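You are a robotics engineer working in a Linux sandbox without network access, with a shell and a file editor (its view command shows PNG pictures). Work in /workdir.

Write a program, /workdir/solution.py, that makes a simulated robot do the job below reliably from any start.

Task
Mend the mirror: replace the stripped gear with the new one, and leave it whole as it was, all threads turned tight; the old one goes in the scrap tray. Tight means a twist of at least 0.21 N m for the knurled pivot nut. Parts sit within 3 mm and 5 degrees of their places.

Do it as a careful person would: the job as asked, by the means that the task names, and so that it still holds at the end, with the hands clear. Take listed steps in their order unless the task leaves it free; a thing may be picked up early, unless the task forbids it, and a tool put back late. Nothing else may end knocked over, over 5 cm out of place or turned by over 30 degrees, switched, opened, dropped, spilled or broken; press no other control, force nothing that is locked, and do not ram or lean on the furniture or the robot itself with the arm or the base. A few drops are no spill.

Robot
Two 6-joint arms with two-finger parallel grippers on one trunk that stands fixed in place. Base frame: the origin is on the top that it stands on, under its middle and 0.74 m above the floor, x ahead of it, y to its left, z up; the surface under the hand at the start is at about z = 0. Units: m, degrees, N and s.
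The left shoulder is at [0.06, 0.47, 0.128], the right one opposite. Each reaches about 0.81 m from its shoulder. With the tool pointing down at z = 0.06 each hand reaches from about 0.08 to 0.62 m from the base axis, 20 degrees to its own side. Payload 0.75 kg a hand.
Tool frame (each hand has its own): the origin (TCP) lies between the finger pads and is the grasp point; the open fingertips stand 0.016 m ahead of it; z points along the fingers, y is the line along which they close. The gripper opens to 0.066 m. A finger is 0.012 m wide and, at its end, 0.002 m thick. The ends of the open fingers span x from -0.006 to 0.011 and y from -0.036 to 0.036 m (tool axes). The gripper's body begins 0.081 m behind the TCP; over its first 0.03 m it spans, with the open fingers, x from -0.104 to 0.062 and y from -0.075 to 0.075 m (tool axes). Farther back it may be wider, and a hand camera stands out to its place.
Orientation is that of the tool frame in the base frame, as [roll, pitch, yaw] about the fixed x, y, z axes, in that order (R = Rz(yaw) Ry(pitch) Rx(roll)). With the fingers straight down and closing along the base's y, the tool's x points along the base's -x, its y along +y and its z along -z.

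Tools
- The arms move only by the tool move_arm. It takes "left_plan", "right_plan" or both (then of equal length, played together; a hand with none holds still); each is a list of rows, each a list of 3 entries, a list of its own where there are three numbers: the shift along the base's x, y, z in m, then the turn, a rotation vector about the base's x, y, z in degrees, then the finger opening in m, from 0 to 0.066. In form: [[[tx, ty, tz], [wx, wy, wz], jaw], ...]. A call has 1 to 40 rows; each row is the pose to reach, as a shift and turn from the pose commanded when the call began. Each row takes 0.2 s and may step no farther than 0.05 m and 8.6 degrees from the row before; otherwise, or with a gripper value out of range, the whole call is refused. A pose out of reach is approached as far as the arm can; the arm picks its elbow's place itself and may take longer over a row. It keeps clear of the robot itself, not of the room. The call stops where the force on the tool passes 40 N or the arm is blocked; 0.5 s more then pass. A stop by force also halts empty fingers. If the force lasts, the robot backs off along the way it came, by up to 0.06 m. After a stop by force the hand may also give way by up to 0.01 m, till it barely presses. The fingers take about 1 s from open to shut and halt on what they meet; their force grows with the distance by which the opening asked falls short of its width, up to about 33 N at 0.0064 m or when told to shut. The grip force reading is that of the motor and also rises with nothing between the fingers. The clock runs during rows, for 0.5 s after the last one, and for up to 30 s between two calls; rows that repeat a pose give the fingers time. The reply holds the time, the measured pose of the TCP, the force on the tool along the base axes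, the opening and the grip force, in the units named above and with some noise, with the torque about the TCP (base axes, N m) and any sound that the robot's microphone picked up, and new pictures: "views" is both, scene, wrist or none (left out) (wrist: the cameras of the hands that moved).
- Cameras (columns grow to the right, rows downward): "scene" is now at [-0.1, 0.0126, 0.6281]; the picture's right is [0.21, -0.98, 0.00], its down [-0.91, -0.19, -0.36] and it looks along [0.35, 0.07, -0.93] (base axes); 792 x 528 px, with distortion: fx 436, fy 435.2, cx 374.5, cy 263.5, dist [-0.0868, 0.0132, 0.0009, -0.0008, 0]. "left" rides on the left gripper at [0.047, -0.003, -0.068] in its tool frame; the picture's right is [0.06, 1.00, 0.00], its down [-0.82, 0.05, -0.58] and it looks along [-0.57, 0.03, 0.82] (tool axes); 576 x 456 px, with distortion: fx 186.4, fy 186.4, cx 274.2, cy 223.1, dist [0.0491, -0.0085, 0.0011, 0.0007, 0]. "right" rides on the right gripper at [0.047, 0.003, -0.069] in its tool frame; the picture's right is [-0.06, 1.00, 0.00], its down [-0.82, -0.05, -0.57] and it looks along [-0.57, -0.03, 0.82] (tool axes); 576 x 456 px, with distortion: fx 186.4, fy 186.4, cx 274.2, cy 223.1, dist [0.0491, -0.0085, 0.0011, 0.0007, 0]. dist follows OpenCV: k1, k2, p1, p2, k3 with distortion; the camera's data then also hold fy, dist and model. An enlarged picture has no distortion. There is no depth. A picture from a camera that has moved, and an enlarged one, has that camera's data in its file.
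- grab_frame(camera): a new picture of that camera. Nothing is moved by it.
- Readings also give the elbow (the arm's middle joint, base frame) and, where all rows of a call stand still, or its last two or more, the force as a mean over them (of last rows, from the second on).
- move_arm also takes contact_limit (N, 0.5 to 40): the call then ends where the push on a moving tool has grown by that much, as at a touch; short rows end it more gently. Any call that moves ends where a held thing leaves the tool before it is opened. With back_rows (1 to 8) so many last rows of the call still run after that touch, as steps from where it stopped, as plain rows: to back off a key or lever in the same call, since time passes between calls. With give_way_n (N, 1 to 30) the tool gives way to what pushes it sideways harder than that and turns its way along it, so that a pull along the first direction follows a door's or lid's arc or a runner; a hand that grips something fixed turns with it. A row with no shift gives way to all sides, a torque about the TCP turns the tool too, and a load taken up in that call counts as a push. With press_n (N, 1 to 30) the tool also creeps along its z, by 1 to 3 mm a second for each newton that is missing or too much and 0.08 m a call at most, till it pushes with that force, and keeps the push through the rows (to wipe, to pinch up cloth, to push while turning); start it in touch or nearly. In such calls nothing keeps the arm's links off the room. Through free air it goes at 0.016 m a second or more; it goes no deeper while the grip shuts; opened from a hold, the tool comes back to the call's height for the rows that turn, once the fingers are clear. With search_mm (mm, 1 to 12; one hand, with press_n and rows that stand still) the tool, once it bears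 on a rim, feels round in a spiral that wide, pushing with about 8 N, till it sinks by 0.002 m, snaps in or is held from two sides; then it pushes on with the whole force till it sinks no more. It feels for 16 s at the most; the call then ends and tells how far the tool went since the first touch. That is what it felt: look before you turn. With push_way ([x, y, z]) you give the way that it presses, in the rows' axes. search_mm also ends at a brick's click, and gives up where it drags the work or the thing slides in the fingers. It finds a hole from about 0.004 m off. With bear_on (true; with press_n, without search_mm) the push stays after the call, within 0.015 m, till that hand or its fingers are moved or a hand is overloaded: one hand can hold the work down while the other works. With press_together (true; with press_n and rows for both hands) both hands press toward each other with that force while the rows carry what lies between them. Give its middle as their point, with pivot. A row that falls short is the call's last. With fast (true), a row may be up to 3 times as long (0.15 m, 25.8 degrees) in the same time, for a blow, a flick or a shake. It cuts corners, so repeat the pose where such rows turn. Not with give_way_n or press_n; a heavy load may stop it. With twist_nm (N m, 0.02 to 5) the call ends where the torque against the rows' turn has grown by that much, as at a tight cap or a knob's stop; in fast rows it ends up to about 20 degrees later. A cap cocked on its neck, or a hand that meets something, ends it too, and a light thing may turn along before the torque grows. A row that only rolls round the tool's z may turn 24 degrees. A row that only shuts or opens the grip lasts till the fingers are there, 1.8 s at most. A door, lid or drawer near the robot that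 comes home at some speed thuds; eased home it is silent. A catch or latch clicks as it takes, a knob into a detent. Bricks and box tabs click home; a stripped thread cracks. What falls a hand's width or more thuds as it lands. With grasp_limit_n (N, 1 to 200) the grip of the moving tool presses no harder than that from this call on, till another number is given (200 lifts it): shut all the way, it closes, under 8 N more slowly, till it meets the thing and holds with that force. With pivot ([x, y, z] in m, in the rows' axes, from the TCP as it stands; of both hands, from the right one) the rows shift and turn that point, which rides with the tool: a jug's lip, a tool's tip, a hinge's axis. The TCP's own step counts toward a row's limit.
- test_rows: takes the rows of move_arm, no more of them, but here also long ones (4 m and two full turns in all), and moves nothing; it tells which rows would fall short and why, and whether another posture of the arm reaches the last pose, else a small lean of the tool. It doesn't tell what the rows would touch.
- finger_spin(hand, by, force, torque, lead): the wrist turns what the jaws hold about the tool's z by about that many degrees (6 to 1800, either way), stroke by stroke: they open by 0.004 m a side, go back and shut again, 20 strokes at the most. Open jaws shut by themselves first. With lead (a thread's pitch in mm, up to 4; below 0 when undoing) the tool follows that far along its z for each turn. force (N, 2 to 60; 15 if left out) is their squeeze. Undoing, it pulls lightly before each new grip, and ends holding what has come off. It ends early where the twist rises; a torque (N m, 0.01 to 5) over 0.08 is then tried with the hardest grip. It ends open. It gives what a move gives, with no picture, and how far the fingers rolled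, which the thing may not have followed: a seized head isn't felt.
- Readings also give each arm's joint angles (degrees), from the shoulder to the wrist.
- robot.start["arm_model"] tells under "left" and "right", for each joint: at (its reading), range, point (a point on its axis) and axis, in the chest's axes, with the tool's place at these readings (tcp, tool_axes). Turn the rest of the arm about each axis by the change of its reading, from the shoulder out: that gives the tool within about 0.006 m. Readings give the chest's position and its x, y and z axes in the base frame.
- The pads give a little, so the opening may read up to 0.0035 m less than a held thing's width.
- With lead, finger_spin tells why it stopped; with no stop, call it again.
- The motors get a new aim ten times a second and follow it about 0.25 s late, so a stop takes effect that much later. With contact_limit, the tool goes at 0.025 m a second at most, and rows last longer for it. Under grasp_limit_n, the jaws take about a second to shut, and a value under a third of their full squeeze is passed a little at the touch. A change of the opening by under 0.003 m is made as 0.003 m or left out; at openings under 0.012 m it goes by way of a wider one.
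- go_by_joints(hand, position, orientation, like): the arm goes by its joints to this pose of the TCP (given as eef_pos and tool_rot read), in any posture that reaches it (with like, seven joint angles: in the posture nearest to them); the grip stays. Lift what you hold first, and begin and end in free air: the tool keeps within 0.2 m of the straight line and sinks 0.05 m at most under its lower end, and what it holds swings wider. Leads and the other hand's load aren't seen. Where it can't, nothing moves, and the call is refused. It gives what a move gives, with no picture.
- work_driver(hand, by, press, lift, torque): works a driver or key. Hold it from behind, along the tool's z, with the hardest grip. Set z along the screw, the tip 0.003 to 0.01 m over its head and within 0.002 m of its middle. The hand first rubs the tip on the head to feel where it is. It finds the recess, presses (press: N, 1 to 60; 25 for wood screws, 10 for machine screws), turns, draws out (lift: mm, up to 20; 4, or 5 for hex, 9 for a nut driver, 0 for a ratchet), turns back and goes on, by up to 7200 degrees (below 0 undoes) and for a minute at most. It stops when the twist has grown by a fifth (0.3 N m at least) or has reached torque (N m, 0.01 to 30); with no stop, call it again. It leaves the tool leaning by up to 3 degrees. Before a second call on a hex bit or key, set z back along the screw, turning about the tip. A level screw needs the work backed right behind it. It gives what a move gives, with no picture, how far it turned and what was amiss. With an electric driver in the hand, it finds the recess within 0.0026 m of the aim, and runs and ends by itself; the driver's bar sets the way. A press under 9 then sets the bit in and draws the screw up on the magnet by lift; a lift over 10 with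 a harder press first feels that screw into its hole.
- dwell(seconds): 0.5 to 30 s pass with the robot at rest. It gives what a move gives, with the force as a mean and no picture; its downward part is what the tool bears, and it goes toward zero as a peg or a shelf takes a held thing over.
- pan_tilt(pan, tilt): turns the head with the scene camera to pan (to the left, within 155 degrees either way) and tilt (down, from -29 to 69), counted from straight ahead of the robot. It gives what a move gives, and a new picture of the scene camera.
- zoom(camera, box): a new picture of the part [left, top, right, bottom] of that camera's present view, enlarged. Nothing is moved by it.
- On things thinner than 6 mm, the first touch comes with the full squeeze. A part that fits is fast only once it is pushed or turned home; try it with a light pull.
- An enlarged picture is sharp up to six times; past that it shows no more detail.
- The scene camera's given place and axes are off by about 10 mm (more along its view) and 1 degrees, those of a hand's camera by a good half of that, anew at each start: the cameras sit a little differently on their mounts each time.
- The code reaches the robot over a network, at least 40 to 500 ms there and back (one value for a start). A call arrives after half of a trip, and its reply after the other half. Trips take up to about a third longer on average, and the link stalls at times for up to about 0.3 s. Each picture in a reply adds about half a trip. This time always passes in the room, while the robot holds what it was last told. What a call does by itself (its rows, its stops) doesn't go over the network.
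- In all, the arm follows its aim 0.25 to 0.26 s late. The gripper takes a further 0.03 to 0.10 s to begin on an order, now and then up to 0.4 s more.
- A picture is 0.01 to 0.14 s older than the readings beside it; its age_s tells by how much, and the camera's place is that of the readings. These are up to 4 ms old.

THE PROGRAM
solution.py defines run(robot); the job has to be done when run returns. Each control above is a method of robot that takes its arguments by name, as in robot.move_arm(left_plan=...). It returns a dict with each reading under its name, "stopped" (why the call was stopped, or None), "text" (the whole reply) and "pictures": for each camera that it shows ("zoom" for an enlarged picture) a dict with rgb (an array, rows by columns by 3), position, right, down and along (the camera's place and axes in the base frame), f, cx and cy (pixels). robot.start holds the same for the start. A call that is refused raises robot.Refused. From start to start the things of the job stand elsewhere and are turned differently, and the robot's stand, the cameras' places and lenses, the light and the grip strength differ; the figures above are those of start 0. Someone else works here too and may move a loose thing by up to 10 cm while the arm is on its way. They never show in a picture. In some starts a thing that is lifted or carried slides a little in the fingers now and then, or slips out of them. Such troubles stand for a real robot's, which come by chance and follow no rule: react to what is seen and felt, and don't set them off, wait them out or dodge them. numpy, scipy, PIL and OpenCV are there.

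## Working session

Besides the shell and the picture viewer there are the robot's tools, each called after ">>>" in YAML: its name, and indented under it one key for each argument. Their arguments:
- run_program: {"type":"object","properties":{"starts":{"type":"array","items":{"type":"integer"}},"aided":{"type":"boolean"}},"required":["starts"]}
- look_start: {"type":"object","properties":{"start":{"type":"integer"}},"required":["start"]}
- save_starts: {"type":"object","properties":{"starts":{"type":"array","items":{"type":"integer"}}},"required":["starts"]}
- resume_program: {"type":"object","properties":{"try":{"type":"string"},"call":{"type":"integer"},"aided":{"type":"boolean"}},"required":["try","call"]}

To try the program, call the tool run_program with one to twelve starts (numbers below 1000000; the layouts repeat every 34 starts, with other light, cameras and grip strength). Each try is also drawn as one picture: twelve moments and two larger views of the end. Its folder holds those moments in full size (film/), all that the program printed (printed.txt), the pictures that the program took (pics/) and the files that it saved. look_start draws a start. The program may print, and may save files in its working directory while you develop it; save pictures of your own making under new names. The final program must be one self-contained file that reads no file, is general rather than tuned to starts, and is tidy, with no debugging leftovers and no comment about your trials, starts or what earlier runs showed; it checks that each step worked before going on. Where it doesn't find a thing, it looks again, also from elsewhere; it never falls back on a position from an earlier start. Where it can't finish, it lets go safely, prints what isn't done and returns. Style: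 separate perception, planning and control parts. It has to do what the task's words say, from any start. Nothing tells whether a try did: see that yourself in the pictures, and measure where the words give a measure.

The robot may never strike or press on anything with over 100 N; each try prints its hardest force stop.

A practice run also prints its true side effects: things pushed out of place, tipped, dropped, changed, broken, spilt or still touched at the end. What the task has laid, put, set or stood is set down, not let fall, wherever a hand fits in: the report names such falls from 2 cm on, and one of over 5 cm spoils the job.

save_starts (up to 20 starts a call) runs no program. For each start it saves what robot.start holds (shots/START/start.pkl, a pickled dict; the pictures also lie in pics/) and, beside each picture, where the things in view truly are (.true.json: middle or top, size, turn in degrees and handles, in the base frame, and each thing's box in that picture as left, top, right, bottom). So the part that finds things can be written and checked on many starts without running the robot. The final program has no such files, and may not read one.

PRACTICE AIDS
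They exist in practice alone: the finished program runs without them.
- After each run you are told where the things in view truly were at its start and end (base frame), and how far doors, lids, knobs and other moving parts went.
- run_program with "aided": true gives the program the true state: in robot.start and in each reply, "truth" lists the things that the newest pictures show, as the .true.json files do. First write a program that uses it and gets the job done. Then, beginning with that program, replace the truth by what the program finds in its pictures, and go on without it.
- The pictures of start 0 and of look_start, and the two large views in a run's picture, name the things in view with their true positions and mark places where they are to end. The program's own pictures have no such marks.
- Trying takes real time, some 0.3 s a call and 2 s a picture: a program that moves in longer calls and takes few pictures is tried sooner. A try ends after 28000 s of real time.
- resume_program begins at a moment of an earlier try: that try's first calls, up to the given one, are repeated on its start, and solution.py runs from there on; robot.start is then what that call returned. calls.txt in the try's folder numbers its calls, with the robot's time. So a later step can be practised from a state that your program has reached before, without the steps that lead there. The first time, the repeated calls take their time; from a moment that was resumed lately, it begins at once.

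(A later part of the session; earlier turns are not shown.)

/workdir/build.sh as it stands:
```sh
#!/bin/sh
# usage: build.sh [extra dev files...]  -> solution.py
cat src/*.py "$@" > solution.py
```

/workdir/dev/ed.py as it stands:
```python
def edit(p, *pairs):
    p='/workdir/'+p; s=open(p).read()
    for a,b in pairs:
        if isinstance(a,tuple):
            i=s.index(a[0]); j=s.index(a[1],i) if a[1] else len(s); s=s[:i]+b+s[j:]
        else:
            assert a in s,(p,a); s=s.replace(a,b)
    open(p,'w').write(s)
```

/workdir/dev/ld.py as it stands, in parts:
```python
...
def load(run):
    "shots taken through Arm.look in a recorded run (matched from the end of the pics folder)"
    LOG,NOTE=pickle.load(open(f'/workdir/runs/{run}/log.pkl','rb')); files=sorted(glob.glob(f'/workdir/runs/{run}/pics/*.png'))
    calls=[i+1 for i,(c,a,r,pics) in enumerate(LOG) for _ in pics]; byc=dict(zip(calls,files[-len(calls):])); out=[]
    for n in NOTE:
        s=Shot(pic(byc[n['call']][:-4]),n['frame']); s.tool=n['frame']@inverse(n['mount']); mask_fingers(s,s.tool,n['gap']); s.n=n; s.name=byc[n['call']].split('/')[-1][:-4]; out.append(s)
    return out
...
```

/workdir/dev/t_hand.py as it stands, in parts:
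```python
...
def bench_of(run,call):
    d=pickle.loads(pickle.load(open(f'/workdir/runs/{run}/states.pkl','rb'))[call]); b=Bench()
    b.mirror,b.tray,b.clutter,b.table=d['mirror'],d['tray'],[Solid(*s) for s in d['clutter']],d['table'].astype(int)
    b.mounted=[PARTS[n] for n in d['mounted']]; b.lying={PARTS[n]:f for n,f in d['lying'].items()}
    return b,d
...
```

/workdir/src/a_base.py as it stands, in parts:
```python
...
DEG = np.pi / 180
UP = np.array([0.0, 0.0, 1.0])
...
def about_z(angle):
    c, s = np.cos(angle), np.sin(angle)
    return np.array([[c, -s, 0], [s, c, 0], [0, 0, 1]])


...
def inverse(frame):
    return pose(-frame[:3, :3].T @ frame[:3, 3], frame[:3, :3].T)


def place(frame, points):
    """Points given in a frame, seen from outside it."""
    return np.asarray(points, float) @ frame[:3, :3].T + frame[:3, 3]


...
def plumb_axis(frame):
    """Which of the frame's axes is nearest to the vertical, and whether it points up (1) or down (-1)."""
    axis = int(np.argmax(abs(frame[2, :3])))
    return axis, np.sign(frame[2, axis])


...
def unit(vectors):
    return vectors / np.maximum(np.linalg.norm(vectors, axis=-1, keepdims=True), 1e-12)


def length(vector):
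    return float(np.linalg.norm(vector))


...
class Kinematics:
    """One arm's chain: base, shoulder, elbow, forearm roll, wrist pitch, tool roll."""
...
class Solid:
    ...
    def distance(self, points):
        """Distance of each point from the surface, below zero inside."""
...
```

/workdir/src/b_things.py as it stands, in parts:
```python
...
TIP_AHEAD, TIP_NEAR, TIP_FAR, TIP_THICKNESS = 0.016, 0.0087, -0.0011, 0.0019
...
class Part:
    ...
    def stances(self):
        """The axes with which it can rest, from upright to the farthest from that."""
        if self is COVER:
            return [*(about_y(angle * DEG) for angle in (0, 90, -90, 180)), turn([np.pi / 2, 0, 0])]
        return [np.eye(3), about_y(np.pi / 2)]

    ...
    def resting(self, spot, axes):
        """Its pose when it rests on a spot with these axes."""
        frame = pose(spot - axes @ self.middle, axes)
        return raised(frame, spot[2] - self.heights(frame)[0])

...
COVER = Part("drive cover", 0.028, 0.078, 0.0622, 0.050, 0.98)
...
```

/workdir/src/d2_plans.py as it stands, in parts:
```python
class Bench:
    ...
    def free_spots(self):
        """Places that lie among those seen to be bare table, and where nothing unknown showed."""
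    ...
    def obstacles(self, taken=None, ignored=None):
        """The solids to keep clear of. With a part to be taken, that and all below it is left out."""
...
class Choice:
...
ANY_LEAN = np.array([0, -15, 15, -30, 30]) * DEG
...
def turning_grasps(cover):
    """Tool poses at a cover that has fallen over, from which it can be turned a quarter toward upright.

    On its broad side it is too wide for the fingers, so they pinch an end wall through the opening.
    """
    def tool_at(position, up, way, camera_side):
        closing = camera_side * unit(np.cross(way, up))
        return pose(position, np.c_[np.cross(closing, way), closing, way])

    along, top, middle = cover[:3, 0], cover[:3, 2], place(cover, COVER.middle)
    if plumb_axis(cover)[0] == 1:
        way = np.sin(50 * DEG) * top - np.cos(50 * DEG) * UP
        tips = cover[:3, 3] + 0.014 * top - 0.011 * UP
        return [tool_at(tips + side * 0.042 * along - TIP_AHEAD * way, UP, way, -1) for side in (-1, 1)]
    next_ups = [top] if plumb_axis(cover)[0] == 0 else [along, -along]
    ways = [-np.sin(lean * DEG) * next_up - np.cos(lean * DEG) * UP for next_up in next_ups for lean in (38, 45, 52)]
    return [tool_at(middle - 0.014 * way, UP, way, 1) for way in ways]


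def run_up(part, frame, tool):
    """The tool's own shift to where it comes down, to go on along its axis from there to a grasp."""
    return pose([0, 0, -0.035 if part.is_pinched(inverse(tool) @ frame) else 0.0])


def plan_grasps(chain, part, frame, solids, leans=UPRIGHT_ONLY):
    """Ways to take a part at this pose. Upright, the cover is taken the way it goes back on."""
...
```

>>> run_program:
  starts: [0,40,10,5,16,3]
  aided: true

```text
start 0: the program ran to its end; ended at 327 s after 212 calls; force stops 0; side effects: none; picture: runs/029_start0/film.png
truly, at the start (base frame, m): new gear middle [0.078, 0.246, 0.008], turned -74.0 degrees; drive cover middle [0.135, 0.085, 0.101], turned -90.0 degrees; scrap top [0.227, -0.158, 0.004], turned -59.0 degrees; paint tin middle [0.645, 0.62, 0.03], turned -84.0 degrees; parts box middle [0.635, -0.43, 0.035], turned -85.0 degrees
truly, at the end (base frame, m): new gear middle [0.078, 0.246, 0.008], turned -74.0 degrees; thrust ring middle [0.135, 0.1, 0.088], turned -90.0 degrees; pivot spring middle [0.135, 0.1, 0.105], turned -90.0 degrees; knurled pivot nut middle [0.135, 0.1, 0.124], turned -90.0 degrees; drive cover middle [0.305, 0.312, 0.028], turned -73.0 degrees; stripped gear middle [0.135, 0.1, 0.076], turned -90.0 degrees; scrap top [0.227, -0.158, 0.004], turned -59.0 degrees; scrap tray middle [0.227, -0.158, 0.014], turned -59.0 degrees; parts box middle [0.635, -0.43, 0.035], turned -85.0 degrees
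tumble over [63] TROUBLE in tumble dev flip has no room
tumbled over ([0.215, 0.302, 0.043], 90)
tumbled side ([0.305, 0.312, 0.028], 90)
put on after side [139] TROUBLE no hand can get at the drive cover
put on after side [149] TROUBLE no hand can get at the drive cover
put on after side [159] TROUBLE no hand can get at the drive cover
put on after side [169] TROUBLE no hand can get at the drive cover
put on after side [179] TROUBLE no hand can get at the drive cover
put on after side [189] TROUBLE no hand can get at the drive cover
put on after side [199] TROUBLE no hand can get at the drive cover
put on after side [209] TROUBLE no hand can get at the drive cover
Stopped: no hand can get at the drive cover. Not done: put on after side; clear.

start 40: the program ran to its end; ended at 354 s after 196 calls; force stops 0; side effects: none; picture: runs/029_start40/film.png
truly, at the start (base frame, m): new gear middle [0.092, -0.332, 0.008], turned -130.0 degrees; drive cover middle [0.165, -0.085, 0.101], turned 90.0 degrees; scrap top [0.191, 0.214, 0.004], turned 119.0 degrees; scrap tray middle [0.191, 0.214, 0.014], turned 119.0 degrees
truly, at the end (base frame, m): new gear middle [0.092, -0.332, 0.008], turned -130.0 degrees; drive cover middle [0.165, -0.085, 0.102], turned 90.0 degrees; scrap top [0.191, 0.214, 0.004], turned 119.0 degrees; scrap tray middle [0.191, 0.214, 0.014], turned 119.0 degrees
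tumbled side ([-0.013, -0.107, 0.028], 90)
take off [158] TROUBLE the drive cover slipped from the fingers
take off [163] TROUBLE the hand's camera has lost the mirror
take off [168] TROUBLE the hand's camera has lost the mirror
take off [173] TROUBLE the hand's camera has lost the mirror
take off [178] TROUBLE the hand's camera has lost the mirror
take off [183] TROUBLE the hand's camera has lost the mirror
take off [188] TROUBLE the hand's camera has lost the mirror
take off [193] TROUBLE the hand's camera has lost the mirror
Stopped: the hand's camera has lost the mirror. Not done: take off; tumble over; put on after over; clear.

start 10: the program ran to its end; ended at 606 s after 271 calls; force stops 0; side effects: none; picture: runs/029_start10/film.png
truly, at the start (base frame, m): new gear middle [0.05, -0.22, 0.008], turned 73.0 degrees; drive cover middle [0.115, -0.035, 0.101], turned 90.0 degrees; scrap top [0.228, 0.267, 0.004], turned 109.0 degrees; scrap tray middle [0.228, 0.267, 0.014], turned 109.0 degrees
truly, at the end (base frame, m): new gear middle [0.05, -0.22, 0.008], turned 73.0 degrees; thrust ring middle [0.115, -0.05, 0.088], turned 90.0 degrees; pivot spring middle [0.115, -0.05, 0.105], turned 90.0 degrees; knurled pivot nut middle [0.115, -0.05, 0.124], turned 90.0 degrees; drive cover middle [0.282, -0.172, 0.028], turned -40.0 degrees; stripped gear middle [0.115, -0.05, 0.076], turned 90.0 degrees; scrap top [0.228, 0.267, 0.004], turned 109.0 degrees; scrap tray middle [0.228, 0.267, 0.014], turned 109.0 degrees
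tumbled over ([0.23, -0.242, 0.039], 180)
tumbled side ([0.282, -0.172, 0.028], 90)
put on after side [219] TROUBLE no hand can get at the drive cover
put on after side [226] TROUBLE no hand can get at the drive cover
put on after side [233] TROUBLE no hand can get at the drive cover
put on after side [240] TROUBLE no hand can get at the drive cover
put on after side [247] TROUBLE no hand can get at the drive cover
put on after side [254] TROUBLE no hand can get at the drive cover
put on after side [261] TROUBLE no hand can get at the drive cover
put on after side [268] TROUBLE no hand can get at the drive cover
Stopped: no hand can get at the drive cover. Not done: put on after side; clear.

start 5: the program ran to its end; ended at 2049 s after 505 calls; force stops 0; side effects: dm cover on the floor; picture: runs/029_start5/film.png
truly, at the start (base frame, m): new gear middle [0.135, -0.347, 0.008], turned 78.0 degrees; drive cover middle [0.165, -0.135, 0.101], turned 90.0 degrees; scrap top [0.111, 0.131, 0.004], turned 118.0 degrees
truly, at the end (base frame, m): new gear middle [0.135, -0.347, 0.008], turned 78.0 degrees; thrust ring middle [0.165, -0.15, 0.088], turned 90.0 degrees; pivot spring middle [0.165, -0.15, 0.105], turned 90.0 degrees; knurled pivot nut middle [0.165, -0.15, 0.124], turned 90.0 degrees; stripped gear middle [0.165, -0.15, 0.076], turned 90.0 degrees; scrap top [0.111, 0.131, 0.004], turned 118.0 degrees; scrap tray middle [0.111, 0.131, 0.014], turned 118.0 degrees
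tumbled over ([0.295, -0.338, 0.039], 180)
put on after over [94] TROUBLE the drive cover is not where it was
tumbled side ([0.356, 0.187, -0.712], 90)
put on after side [226] TROUBLE the drive cover is not to be found
put on after side [265] TROUBLE the drive cover is not to be found
put on after side [304] TROUBLE the drive cover is not to be found
put on after side [344] TROUBLE the drive cover is not to be found
put on after side [384] TROUBLE the drive cover is not to be found
put on after side [423] TROUBLE the drive cover is not to be found
put on after side [461] TROUBLE the drive cover is not to be found
put on after side [502] TROUBLE the drive cover is not to be found
Stopped: the drive cover is not to be found. Not done: put on after side; clear.

start 16: the program ran to its end; ended at 195 s after 91 calls; force stops 0; side effects: none; picture: runs/029_start16/film.png
truly, at the start (base frame, m): new gear middle [0.252, -0.404, 0.008], turned 66.0 degrees; drive cover middle [0.215, -0.135, 0.101], turned 90.0 degrees; scrap top [0.141, 0.27, 0.004], turned 112.0 degrees; scrap tray middle [0.141, 0.27, 0.014], turned 112.0 degrees
truly, at the end (base frame, m): new gear middle [0.252, -0.404, 0.008], turned 66.0 degrees; thrust ring middle [0.215, -0.15, 0.088], turned 90.0 degrees; pivot spring middle [0.215, -0.15, 0.105], turned 90.0 degrees; knurled pivot nut middle [0.215, -0.15, 0.124], turned 90.0 degrees; drive cover middle [0.036, -0.1, 0.028], turned 55.0 degrees; stripped gear middle [0.215, -0.15, 0.076], turned 90.0 degrees; scrap top [0.141, 0.27, 0.004], turned 112.0 degrees; scrap tray middle [0.141, 0.27, 0.014], turned 112.0 degrees
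tumbled side ([0.036, -0.1, 0.028], 90)
put on after side [39] TROUBLE no hand can get at the drive cover
put on after side [46] TROUBLE no hand can get at the drive cover
put on after side [53] TROUBLE no hand can get at the drive cover
put on after side [60] TROUBLE no hand can get at the drive cover
put on after side [67] TROUBLE no hand can get at the drive cover
put on after side [74] TROUBLE no hand can get at the drive cover
put on after side [81] TROUBLE no hand can get at the drive cover
put on after side [88] TROUBLE no hand can get at the drive cover
Stopped: no hand can get at the drive cover. Not done: put on after side; take off; tumble over; put on after over; clear.

start 3: the program ran to its end; ended at 2378 s after 399 calls; force stops 0; side effects: dm cover on the floor; picture: runs/029_start3/film.png
truly, at the start (base frame, m): new gear middle [0.193, 0.251, 0.008], turned 107.0 degrees; drive cover middle [0.135, 0.085, 0.101], turned -90.0 degrees; scrap top [0.256, -0.154, 0.004], turned -88.0 degrees; parts box middle [0.635, -0.43, 0.035], turned -85.0 degrees
truly, at the end (base frame, m): new gear middle [0.193, 0.251, 0.008], turned 107.0 degrees; thrust ring middle [0.135, 0.1, 0.088], turned -90.0 degrees; pivot spring middle [0.135, 0.1, 0.105], turned -90.0 degrees; knurled pivot nut middle [0.135, 0.1, 0.124], turned -90.0 degrees; drive cover middle [-0.242, 0.88, -0.701], turned 80.0 degrees; stripped gear middle [0.135, 0.1, 0.076], turned -90.0 degrees; scrap top [0.256, -0.154, 0.004], turned -88.0 degrees; scrap tray middle [0.256, -0.154, 0.014], turned -88.0 degrees; parts box middle [0.635, -0.43, 0.035], turned -85.0 degrees
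tumbled side ([-0.242, 0.88, -0.701], 180)
put on after side [80] TROUBLE the drive cover is not to be found
put on after side [125] TROUBLE the drive cover is not to be found
put on after side [171] TROUBLE the drive cover is not to be found
put on after side [217] TROUBLE the drive cover is not to be found
put on after side [262] TROUBLE the drive cover is not to be found
put on after side [307] TROUBLE the drive cover is not to be found
put on after side [351] TROUBLE the drive cover is not to be found
put on after side [396] TROUBLE the drive cover is not to be found
Stopped: the drive cover is not to be found. Not done: put on after side; take off; tumble over; put on after over; clear.
```

```bash
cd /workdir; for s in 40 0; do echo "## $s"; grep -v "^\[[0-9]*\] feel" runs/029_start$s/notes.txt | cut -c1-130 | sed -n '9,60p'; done
```

```text
## 40
[18] sight post  0.87/207 [0.2 0.  0. ] deg [0.1 1.5 0.4] mm
[18] offsets [-1.0, -0.3, 0.4, -2.9, 3.1, 0.2]
[19] spot tray 0.9520
[20] search new gear 0.97/144 [-0.  -0.   9.9] deg [-4.2 -2.4  8.1] mm [ 0.0954 -0.3424  0.    ]
== take off call 20 t 31.4
[22] sight post  0.85/209 [ 0.  -0.2  0. ] deg [ 1.2 -0.2  0.2] mm
[22] on post drive cover 1.1855 0.0000
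[27] SOUND pop
[28] load drive cover 0.94/96 [-0.1  0.6 -0. ] deg [-0.4  0.1 -0.8] mm
== tumble side call 28 t 45.7
[29] spot tray 0.9520
== put on after side call 34 t 60.1
[37] search drive cover 0.23/192 [-0.  0. -4.] deg [ 0.5 -2.1  0.6] mm [-0.0121 -0.1159  0.    ]
[37] search drive cover 0.82/192 [ 0.  -0.   8.4] deg [  3.5 -15.1  -5.1] mm [-0.0121 -0.1159  0.    ]
[37] search drive cover 0.82/192 [ 0.  -0.   8.4] deg [ 2.6 -3.8 -5.1] mm [-0.0121 -0.1159  0.    ]
[37] search drive cover 0.23/192 [179.9  -6.8  -0. ] deg [  0.6  -1.9 -78. ] mm [-0.0121 -0.1159  0.    ]
[37] search drive cover 0.99/144 [-0.  -0.   8.2] deg [-0.9  0.9 -1.6] mm [-0.0121 -0.1159  0.    ]
[42] find drive cover 0.98/192 [ 0.  0. -1.] deg [0.6 9.1 3.1] mm
[44] find drive cover 0.84/162 [ 0.  -0.   0.2] deg [-2.1  0.4  1.4] mm
[51] load drive cover 0.94/119 [ 0.2 -1.2 -0.3] deg [ 0.5  0.6 -0.2] mm
[52] spot tray 0.9524
[54] load drive cover 0.93/117 [-0.1  2.7 -0.1] deg [-0.7 -0.   0.5] mm
[61] rest drive cover 0.0014
[66] find drive cover 1.00/124 [0.  0.  0.2] deg [-2.4  1.5 -1.8] mm
[68] find drive cover 1.00/124 [-0.  -0.  -0.1] deg [-0.3  0.4  0.4] mm
[74] load drive cover 1.00/71 [-0.   0.2 -0.5] deg [ 2.2 -0.2 -0.6] mm
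[75] spot tray 0.9524
[77] load drive cover 0.93/71 [0.  0.  0.1] deg [-0.  0.  0.] mm
[84] rest drive cover 0.0015
[89] find drive cover 1.00/116 [-0.  -0.  -0.6] deg [ 2.  -5.3  2.1] mm
[91] find drive cover 1.00/116 [ 0. -0. -0.] deg [0.5 0.4 0.5] mm
[97] load drive cover 1.00/59 [-0.9  0.4 -0.1] deg [ 0.4  0.3 -1. ] mm
[98] spot tray 0.9520
[100] load drive cover 1.00/59 [-0.1 -0.  -0.1] deg [-0.   0.1  0. ] mm
[107] rest drive cover 0.0024
[112] find drive cover 1.00/124 [-0.   0.   0.6] deg [ 1.1 -5.2 -0.3] mm
[114] find drive cover 1.00/124 [ 0.  -0.   0.1] deg [-0.6  0.8  0. ] mm
[121] load drive cover 0.96/97 [-0.2 -0.2 -0.2] deg [ 0.5  0.1 -0.9] mm
[121] square [-0.1  0.2  0. ] deg [ 0.7  0.1 -1.2] mm
[123] load drive cover 0.93/97 [-0.1  0.   0. ] deg [0.  0.1 0. ] mm
[123] square [-0.2  0.1  0. ] deg [ 0.7  0.1 -1.2] mm
[135] fed 1.6000 14.9000 [ 0.3 -0.2  0. ] deg [-0.5  1.1  0. ] mm
[140] sight post  0.90/207 [-0.1 -0.1 -0.1] deg [0.3 0.1 0.8] mm
[140] on post drive cover 1.2419 0.0000
[146] SOUND snap
[146] pressed 0.0080 18.5000
[149] sight post  0.91/207 [ 0.  0. -0.] deg [ 0.2 -0.1 -0.8] mm
[149] on post drive cover 1.2532 0.0000
== take off call 149 t 287.8
[151] sight post  0.87/209 [-0.2  0.1  0. ] deg [-1.  -1.7  0. ] mm
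[151] on post drive cover 1.1968 0.0000
[157] STOP stopped in row 13 (right hand): the held thing left the tool; the commanded pose is now the measured one
## 0
[18] sight post  0.81/205 [-0.  0. -0.] deg [-0.3 -0.7  0.5] mm
[18] offsets [-0.7, -0.1, -0.2, 0.9, -1.4, 1.0]
[19] spot tray 0.9359
[20] search new gear 1.00/144 [-0.  -0.   5.9] deg [-2.8 -3.9  7.8] mm [0.0779 0.2511 0.    ]
== take off call 20 t 26.4
[22] sight post  0.83/205 [-0.1 -0.   0. ] deg [ 0.1 -0.3 -0. ] mm
[22] on post drive cover 1.2194 0.0000
[27] SOUND pop
[28] load drive cover 0.92/97 [-0.1  0.5 -0.1] deg [-0.3  0.1 -0.8] mm
== tumble over call 28 t 39.0
[29] spot tray 0.9352
[31] load drive cover 1.00/97 [ 0.1 -0.1  0. ] deg [-0.1 -0.1 -0. ] mm
[39] rest drive cover 0.0005
[44] find drive cover 1.00/124 [ 0.   0.  -0.2] deg [-0.3  0.2  1.9] mm
[46] find drive cover 1.00/124 [ 0.  -0.   0.1] deg [ 0.3 -0.4  0. ] mm
[51] load drive cover 1.00/62 [-0.1  0.3 -0.2] deg [ 0.   0.1 -0.7] mm
[52] spot tray 0.9352
[54] load drive cover 1.00/62 [ 0.1  0.  -0. ] deg [-0. -0.  0.] mm
[60] rest drive cover 0.0039
[63] TROUBLE in tumble dev flip has no room
== put on after over call 66 t 92.8
[70] find drive cover 1.00/116 [-0.   0.  -0.4] deg [-2.5  1.7  1.7] mm
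[72] find drive cover 1.00/116 [0.  0.  0.1] deg [ 0.5 -0.8  0.3] mm
[77] load drive cover 1.00/60 [-0.3  0.4 -0. ] deg [ 0.7  0.1 -1.4] mm
[78] spot tray 0.9352
[80] load drive cover 0.98/60 [ 0.   0.  -0.1] deg [-0. -0. -0.] mm
[87] rest drive cover 0.0025
[92] find drive cover 1.00/124 [-0.   0.   0.3] deg [-2.2  3.8  0.2] mm
[94] find drive cover 1.00/124 [-0.  -0.  -0.1] deg [ 0.2 -0.8  0.2] mm
[100] load drive cover 1.00/98 [-0.3 -0.3  0. ] deg [ 0.4  0.3 -0.4] mm
[100] square [-0.4  0.3  0. ] deg [ 0.3  0.1 -0.3] mm
[102] load drive cover 0.91/98 [-0.2  0.  -0. ] deg [0.  0.2 0. ] mm
[102] square [-0.6  0.3  0. ] deg [ 0.3  0.1 -0.3] mm
[113] SOUND snap
[113] fed 0.9000 15.9000 [-0.6 -0.   0.1] deg [ 0.4 -0.5  0. ] mm
[118] sight post  0.82/205 [ 0.1 -0.  -0. ] deg [ 0.3  0.  -0.3] mm
[118] on post drive cover 1.1968 0.0000
== take off call 118 t 182.2
[120] sight post  0.82/208 [-0.   0.1  0.1] deg [-0.3  0.1  0. ] mm
[120] on post drive cover 1.2194 0.0000
[124] SOUND pop
[125] load drive cover 0.92/97 [-0.   0.4 -0. ] deg [-0.5 -0.  -0.8] mm
== tumble side call 125 t 192.7
[126] spot tray 0.9357
== put on after side call 131 t 204.2
[134] search drive cover 0.00/0 [0. 0. 0.] deg [0. 0. 0.] mm [0.3087 0.317  0.    ]
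[134] search drive cover 0.82/192 [  0.   -0.  -72.9] deg [14.1 34.  -4.8] mm [0.3087 0.317  0.    ]
[134] search drive cover 0.81/192 [ -0.    0.  -72.9] deg [-41.  -40.6  -4.8] mm [0.3087 0.317  0.    ]
[134] search drive cover 0.64/192 [ 145.  -106.6   -0. ] deg [-11.5  -7.2 -75.5] mm [0.3087 0.317  0.    ]
[134] search drive cover 1.00/192 [  0.    0.  -72.5] deg [ 36.  -31.5  -1.4] mm [0.3087 0.317  0.    ]
[137] SHORT test_rows row 26, 27, 28, 29, 30, 31, 32, 33, 34, 35, 36, 37, 38, 39, 40 (row 26: joint 6 at its end (1 is at the shou
[138] SHORT test_rows row 26, 27, 28, 29, 30, 31, 32, 33, 34, 35, 36, 37, 38, 39, 40 (row 26: joint 6 at its end (1 is at the shou
```

View /workdir/runs/029_start40/film.png

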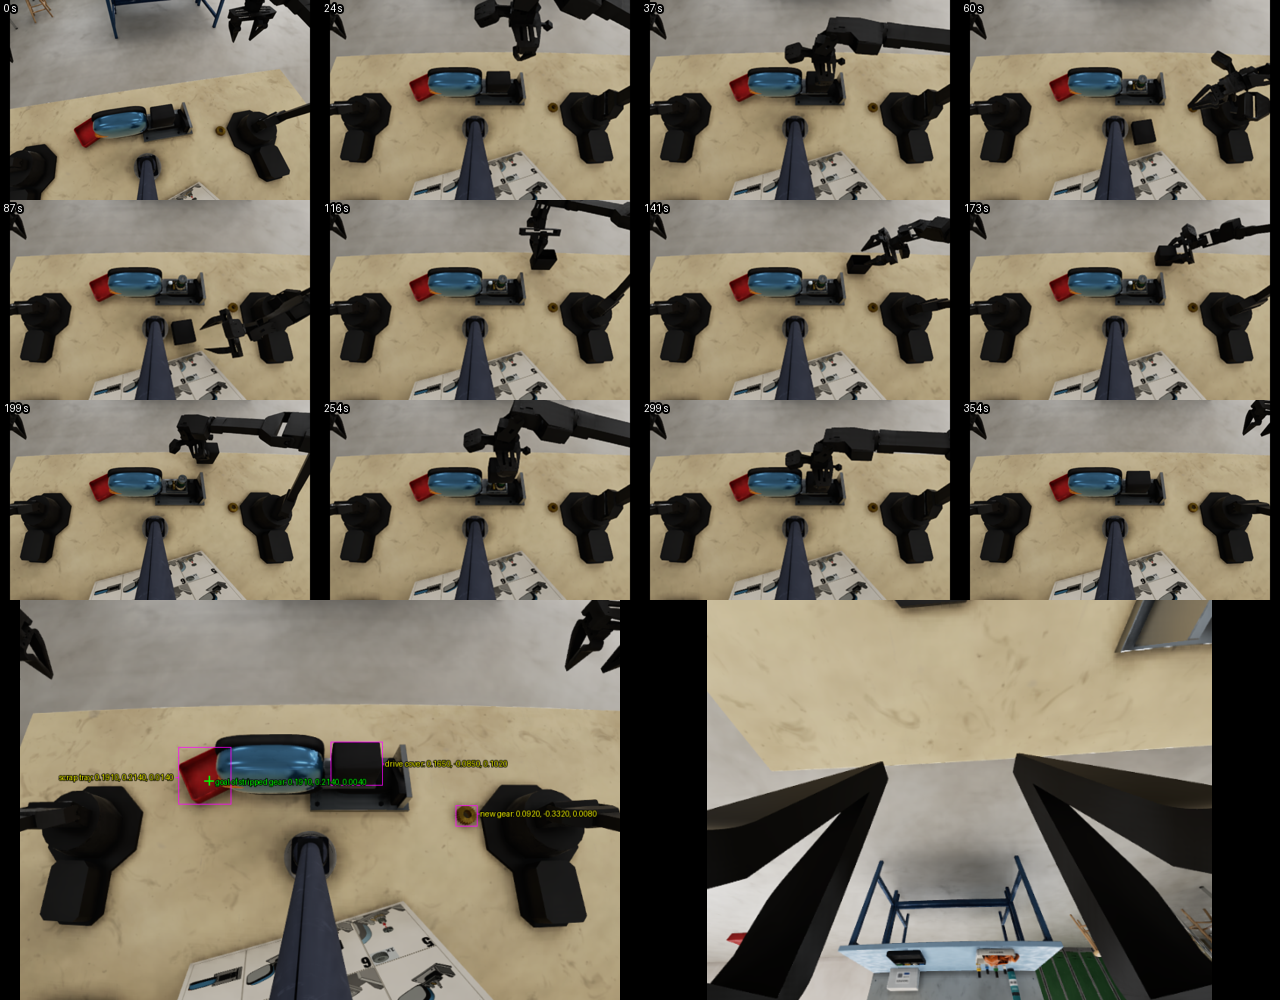

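```bash
cd /workdir && cat > dev/t_side.py <<'E'
exec(open('/workdir/dev/t_hand.py').read().split("if __name__")[0])
import os
def share():
    r=np.random.default_rng(1); res=[]
    for d in sorted(glob.glob('/workdir/runs/028_*')):
        run=os.path.basename(d); S=pickle.load(open(d+'/states.pkl','rb'))
        call=[c for c in S if pickle.loads(S[c])['index']==10]
        if not call: continue
        b,st=bench_of(run,call[0]); b.lying.pop(COVER,None); sp=b.free_spots(); sol=b.obstacles(); n=0
        while n<15:
            spot=sp[r.integers(len(sp))]; f=COVER.resting(spot,about_z(r.uniform(-np.pi,np.pi))@COVER.stances[4]); l=place(inverse(b.mirror),spot)
            if length(l)<.22 and l[0]<.06 and min(s.distance(place(f,COVER.points)).min() for s in sol)>.003:
                n+=1; res.append(max(plan_grasps(Kinematics(s),COVER,f,sol,ANY_LEAN)[0].room for s in(1,-1)))
    res=np.array(res); print(len(res),'room>1mm %.2f >4mm %.2f'%((res>.001).mean(),(res>.004).mean()))
share()
E
python3 dev/t_side.py; python3 - <<'E'
import sys; sys.path.insert(0,'dev')
from ed import edit
edit('src/d2_plans.py',(('''    along, top, middle = cover[:3, 0], cover[:3, 2], place(cover, COVER.middle)''','''def run_up'''),
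'''    along, top, leans = cover[:3, 0], cover[:3, 2], np.array([38, 45, 52]) * DEG
    if plumb_axis(cover)[0] == 1:
        tips = [cover[:3, 3] + 0.012 * top - 0.012 * UP + side * 0.042 * along for side in (-1, 1)]
        ways = [np.sin(lean) * top - np.cos(lean) * UP for lean in leans + 3 * DEG]
        return [tool_at(tip - TIP_AHEAD * way, way, side) for tip, way, side in product(tips, ways, (-1, 1))]
    next_ups = [top] if plumb_axis(cover)[0] == 0 else [along, -along]
    ways = [-np.sin(lean) * next_up - np.cos(lean) * UP for next_up in next_ups for lean in leans]
    return [tool_at(place(cover, COVER.middle) - 0.014 * way, way, side) for way, side in product(ways, (-1, 1))]


'''),('''    def tool_at(position, up, way, camera_side):
        closing = camera_side * unit(np.cross(way, up))''','''    def tool_at(position, way, camera_side):
        closing = camera_side * unit(np.cross(way, UP))'''))
E
python3 dev/t_side.py
```

```text
165 room>1mm 0.41 >4mm 0.40
165 room>1mm 0.51 >4mm 0.48
```

```bash
cd /workdir && ./build.sh dev/rec.py && python3 dev/mock.py 3s4 && cp -r src /tmp/src_030
```

```text
3 BAD [0.14 0.1 ] tray [0.26 0.12] gear [-0.15  0.06] calls 144 rows 788 room -0 put on the new gea stroke 220 stance 4 at [-0.02 -0.13] -177 8s ['put on the drive cover: no hand can get at the drive cover', 'put on the drive cover: there is no room for the hand to look from']
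```

>>> run_program:
  starts: [40,46,68,69,70,71,72,73,75,76,77,78]

```text
start 40: the program ran to its end; ended at 863 s after 555 calls; force stops 0; side effects: none; picture: runs/030_start40/film.png
truly, at the start (base frame, m): new gear middle [0.092, -0.332, 0.008], turned -130.0 degrees; drive cover middle [0.165, -0.085, 0.101], turned 90.0 degrees; scrap top [0.191, 0.214, 0.004], turned 119.0 degrees; scrap tray middle [0.191, 0.214, 0.014], turned 119.0 degrees
truly, at the end (base frame, m): drive cover middle [0.165, -0.085, 0.101], turned 90.0 degrees; stripped gear middle [0.194, 0.229, 0.012], turned 25.0 degrees; scrap top [0.191, 0.214, 0.004], turned 119.0 degrees; scrap tray middle [0.191, 0.214, 0.014], turned 119.0 degrees
The mirror is mended, and the stripped gear lies in the scrap tray.

start 46: the program ran to its end; ended at 732 s after 494 calls; force stops 0; side effects: none; picture: runs/030_start46/film.png
truly, at the start (base frame, m): new gear middle [0.046, 0.147, 0.008], turned -4.0 degrees; drive cover middle [0.135, 0.185, 0.101], turned -90.0 degrees; scrap top [0.141, -0.206, 0.004], turned -101.0 degrees; leaflet middle [0.467, 0.255, 0.133], turned -75.0 degrees; scrap tray middle [0.141, -0.206, 0.014], turned -101.0 degrees
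truly, at the end (base frame, m): drive cover middle [0.135, 0.185, 0.101], turned -90.0 degrees; stripped gear middle [0.138, -0.209, 0.012], turned -6.0 degrees; scrap top [0.142, -0.206, 0.004], turned -101.0 degrees; leaflet middle [0.467, 0.255, 0.133], turned -75.0 degrees; scrap tray middle [0.142, -0.206, 0.014], turned -101.0 degrees
The mirror is mended, and the stripped gear lies in the scrap tray.

start 68: the program ran to its end; ended at 789 s after 488 calls; force stops 0; side effects: none; picture: runs/030_start68/film.png
truly, at the start (base frame, m): new gear middle [0.078, 0.246, 0.008], turned -74.0 degrees; drive cover middle [0.135, 0.085, 0.101], turned -90.0 degrees; scrap top [0.227, -0.158, 0.004], turned -59.0 degrees; leaflet middle [0.467, -0.024, 0.133], turned -82.0 degrees; parts box middle [0.635, -0.43, 0.035], turned -85.0 degrees
truly, at the end (base frame, m): drive cover middle [0.135, 0.085, 0.101], turned -90.0 degrees; stripped gear middle [0.239, -0.165, 0.012], turned 25.0 degrees; scrap top [0.227, -0.158, 0.004], turned -59.0 degrees; scrap tray middle [0.227, -0.158, 0.014], turned -59.0 degrees
The mirror is mended, and the stripped gear lies in the scrap tray.

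start 69: the program ran to its end; ended at 823 s after 507 calls; force stops 0; side effects: none; picture: runs/030_start69/film.png
truly, at the start (base frame, m): new gear middle [0.274, 0.071, 0.008], turned -25.0 degrees; drive cover middle [0.135, 0.085, 0.101], turned -90.0 degrees; scrap top [0.121, -0.213, 0.004], turned -113.0 degrees; leaflet middle [0.509, 0.172, 0.133], turned -74.0 degrees; scrap tray middle [0.121, -0.213, 0.014], turned -113.0 degrees
truly, at the end (base frame, m): thrust ring middle [0.135, 0.101, 0.088], turned -144.0 degrees; knurled pivot nut middle [0.135, 0.1, 0.124], turned 168.0 degrees; drive cover middle [0.135, 0.085, 0.101], turned -90.0 degrees; stripped gear middle [0.122, -0.231, 0.012], turned 84.0 degrees; scrap top [0.121, -0.213, 0.004], turned -113.0 degrees; scrap tray middle [0.121, -0.213, 0.014], turned -113.0 degrees; leaflet middle [0.509, 0.172, 0.133], turned -74.0 degrees; parts box middle [0.635, -0.43, 0.035], turned -85.0 degrees
take off the thrust ring [151] TROUBLE the thrust ring slipped from the fingers
The mirror is mended, and the stripped gear lies in the scrap tray.

start 70: the program ran to its end; ended at 798 s after 542 calls; force stops 0; side effects: none; picture: runs/030_start70/film.png
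truly, at the start (base frame, m): new gear middle [0.051, 0.201, 0.008], turned 133.0 degrees; drive cover middle [0.135, -0.015, 0.101], turned -90.0 degrees; scrap top [0.245, -0.322, 0.004], turned -58.0 degrees; leaflet middle [0.36, 0.06, 0.133], turned -75.0 degrees; scrap tray middle [0.245, -0.322, 0.014], turned -58.0 degrees
truly, at the end (base frame, m): drive cover middle [0.135, -0.015, 0.101], turned -90.0 degrees; stripped gear middle [0.249, -0.32, 0.012], turned -65.0 degrees; scrap top [0.245, -0.322, 0.004], turned -58.0 degrees; scrap tray middle [0.245, -0.322, 0.014], turned -58.0 degrees; parts box middle [0.635, -0.53, 0.035], turned -85.0 degrees
The mirror is mended, and the stripped gear lies in the scrap tray.

start 71: the program ran to its end; ended at 641 s after 480 calls; force stops 0; side effects: none; picture: runs/030_start71/film.png
truly, at the start (base frame, m): new gear middle [0.193, 0.251, 0.008], turned 107.0 degrees; drive cover middle [0.135, 0.085, 0.101], turned -90.0 degrees; scrap top [0.256, -0.154, 0.004], turned -88.0 degrees; parts box middle [0.635, -0.43, 0.035], turned -85.0 degrees
truly, at the end (base frame, m): drive cover middle [0.135, 0.085, 0.101], turned -90.0 degrees; stripped gear middle [0.262, -0.154, 0.012], turned -139.0 degrees; scrap top [0.256, -0.154, 0.004], turned -88.0 degrees; scrap tray middle [0.256, -0.154, 0.014], turned -88.0 degrees; parts box middle [0.635, -0.43, 0.035], turned -85.0 degrees
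The mirror is mended, and the stripped gear lies in the scrap tray.

start 72: the program ran to its end; ended at 694 s after 501 calls; force stops 0; side effects: none; picture: runs/030_start72/film.png
truly, at the start (base frame, m): new gear middle [0.036, 0.257, 0.008], turned -169.0 degrees; drive cover middle [0.135, 0.085, 0.101], turned -90.0 degrees; scrap top [0.042, -0.235, 0.004], turned -127.0 degrees; paint tin middle [0.645, 0.62, 0.03], turned -84.0 degrees; parts box middle [0.635, -0.43, 0.035], turned -85.0 degrees
truly, at the end (base frame, m): new gear middle [0.135, 0.1, 0.076], turned -168.0 degrees; thrust ring middle [0.135, 0.1, 0.088], turned -30.0 degrees; pivot spring middle [0.135, 0.101, 0.105], turned -19.0 degrees; knurled pivot nut middle [0.135, 0.1, 0.124], turned 177.0 degrees; drive cover middle [0.135, 0.085, 0.101], turned -90.0 degrees; stripped gear middle [0.042, -0.243, 0.012], turned 55.0 degrees; scrap top [0.042, -0.235, 0.004], turned -127.0 degrees; scrap tray middle [0.042, -0.235, 0.014], turned -127.0 degrees; parts box middle [0.635, -0.43, 0.035], turned -85.0 degrees
put on the pivot spring [281] TROUBLE the pivot spring is not where it was
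The mirror is mended, and the stripped gear lies in the scrap tray.

start 73: the program ran to its end; ended at 713 s after 469 calls; force stops 0; side effects: none; picture: runs/030_start73/film.png
truly, at the start (base frame, m): new gear middle [0.135, -0.347, 0.008], turned 78.0 degrees; drive cover middle [0.165, -0.135, 0.101], turned 90.0 degrees; scrap top [0.111, 0.131, 0.004], turned 118.0 degrees
truly, at the end (base frame, m): drive cover middle [0.165, -0.135, 0.101], turned 90.0 degrees; stripped gear middle [0.094, 0.145, 0.012], turned 138.0 degrees; scrap top [0.111, 0.131, 0.004], turned 118.0 degrees
The mirror is mended, and the stripped gear lies in the scrap tray.

start 75: the program ran to its end; ended at 689 s after 495 calls; force stops 0; side effects: none; picture: runs/030_start75/film.png
truly, at the start (base frame, m): new gear middle [0.022, 0.25, 0.008], turned 7.0 degrees; drive cover middle [0.135, 0.085, 0.101], turned -90.0 degrees; scrap top [0.008, -0.208, 0.004], turned -93.0 degrees; leaflet middle [0.451, 0.155, 0.133], turned -102.0 degrees; parts box middle [0.635, -0.43, 0.035], turned -85.0 degrees
truly, at the end (base frame, m): drive cover middle [0.135, 0.085, 0.101], turned -90.0 degrees; stripped gear middle [0.01, -0.207, 0.012], turned 55.0 degrees; scrap top [0.008, -0.208, 0.004], turned -93.0 degrees; leaflet middle [0.451, 0.155, 0.133], turned -102.0 degrees; parts box middle [0.635, -0.43, 0.035], turned -85.0 degrees; scrap tray middle [0.008, -0.208, 0.014], turned -93.0 degrees
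The mirror is mended, and the stripped gear lies in the scrap tray.

start 76: the program ran to its end; ended at 772 s after 502 calls; force stops 0; side effects: none; picture: runs/030_start76/film.png
truly, at the start (base frame, m): new gear middle [0.046, 0.266, 0.008], turned 71.0 degrees; drive cover middle [0.135, 0.085, 0.101], turned -90.0 degrees; scrap top [0.254, -0.197, 0.004], turned -125.0 degrees; leaflet middle [0.365, 0.161, 0.133], turned -71.0 degrees; scrap tray middle [0.254, -0.197, 0.014], turned -125.0 degrees; parts box middle [0.635, -0.43, 0.035], turned -85.0 degrees
truly, at the end (base frame, m): drive cover middle [0.135, 0.085, 0.101], turned -90.0 degrees; stripped gear middle [0.254, -0.197, 0.012], turned 161.0 degrees; scrap top [0.254, -0.197, 0.004], turned -125.0 degrees; scrap tray middle [0.254, -0.197, 0.014], turned -125.0 degrees; leaflet middle [0.365, 0.161, 0.133], turned -71.0 degrees; parts box middle [0.635, -0.43, 0.035], turned -85.0 degrees
The mirror is mended, and the stripped gear lies in the scrap tray.

start 77: the program ran to its end; ended at 948 s after 538 calls; force stops 0; side effects: none; picture: runs/030_start77/film.png
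truly, at the start (base frame, m): new gear middle [0.202, 0.24, 0.008], turned -84.0 degrees; drive cover middle [0.135, 0.085, 0.101], turned -90.0 degrees; scrap top [0.077, -0.231, 0.004], turned -97.0 degrees; leaflet middle [0.368, 0.119, 0.133], turned -89.0 degrees; parts box middle [0.635, -0.43, 0.035], turned -85.0 degrees
truly, at the end (base frame, m): new gear middle [0.135, 0.1, 0.076], turned 133.0 degrees; knurled pivot nut middle [0.135, 0.1, 0.124], turned 35.0 degrees; drive cover middle [0.135, 0.085, 0.101], turned -90.0 degrees; stripped gear middle [0.077, -0.253, 0.012], turned -82.0 degrees; scrap top [0.077, -0.231, 0.004], turned -97.0 degrees; scrap tray middle [0.077, -0.231, 0.014], turned -97.0 degrees; leaflet middle [0.39, 0.123, 0.133], turned -84.0 degrees
put on the new gear [191] TROUBLE the new gear lies another way round
put on the new gear [195] TROUBLE the new gear lies another way round
put on the new gear [199] TROUBLE the new gear is not where it was
put on the new gear [211] TROUBLE the new gear is not where it was
The mirror is mended, and the stripped gear lies in the scrap tray.

start 78: the program ran to its end; ended at 780 s after 535 calls; force stops 0; side effects: none; picture: runs/030_start78/film.png
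truly, at the start (base frame, m): new gear middle [0.05, -0.22, 0.008], turned 73.0 degrees; drive cover middle [0.115, -0.035, 0.101], turned 90.0 degrees; scrap top [0.228, 0.267, 0.004], turned 109.0 degrees; scrap tray middle [0.228, 0.267, 0.014], turned 109.0 degrees
truly, at the end (base frame, m): drive cover middle [0.115, -0.035, 0.101], turned 90.0 degrees; stripped gear middle [0.251, -0.019, 0.008], turned 44.0 degrees; scrap top [0.228, 0.267, 0.004], turned 109.0 degrees; scrap tray middle [0.228, 0.267, 0.014], turned 109.0 degrees
lay the stripped gear in the scrap tray [470] TROUBLE the stripped gear is not where it was
lay the stripped gear in the scrap tray [482] TROUBLE the stripped gear is not where it was
lay the stripped gear in the scrap tray [488] TROUBLE no hand can get at the stripped gear
lay the stripped gear in the scrap tray [495] TROUBLE the stripped gear is not where it was
lay the stripped gear in the scrap tray [501] TROUBLE no hand can get at the stripped gear
lay the stripped gear in the scrap tray [508] TROUBLE the stripped gear is not where it was
lay the stripped gear in the scrap tray [520] TROUBLE the stripped gear is not where it was
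lay the stripped gear in the scrap tray [532] TROUBLE the stripped gear is not where it was
Stopped: the stripped gear is not where it was. Not done: lay the stripped gear in the scrap tray; clear the hands.
```

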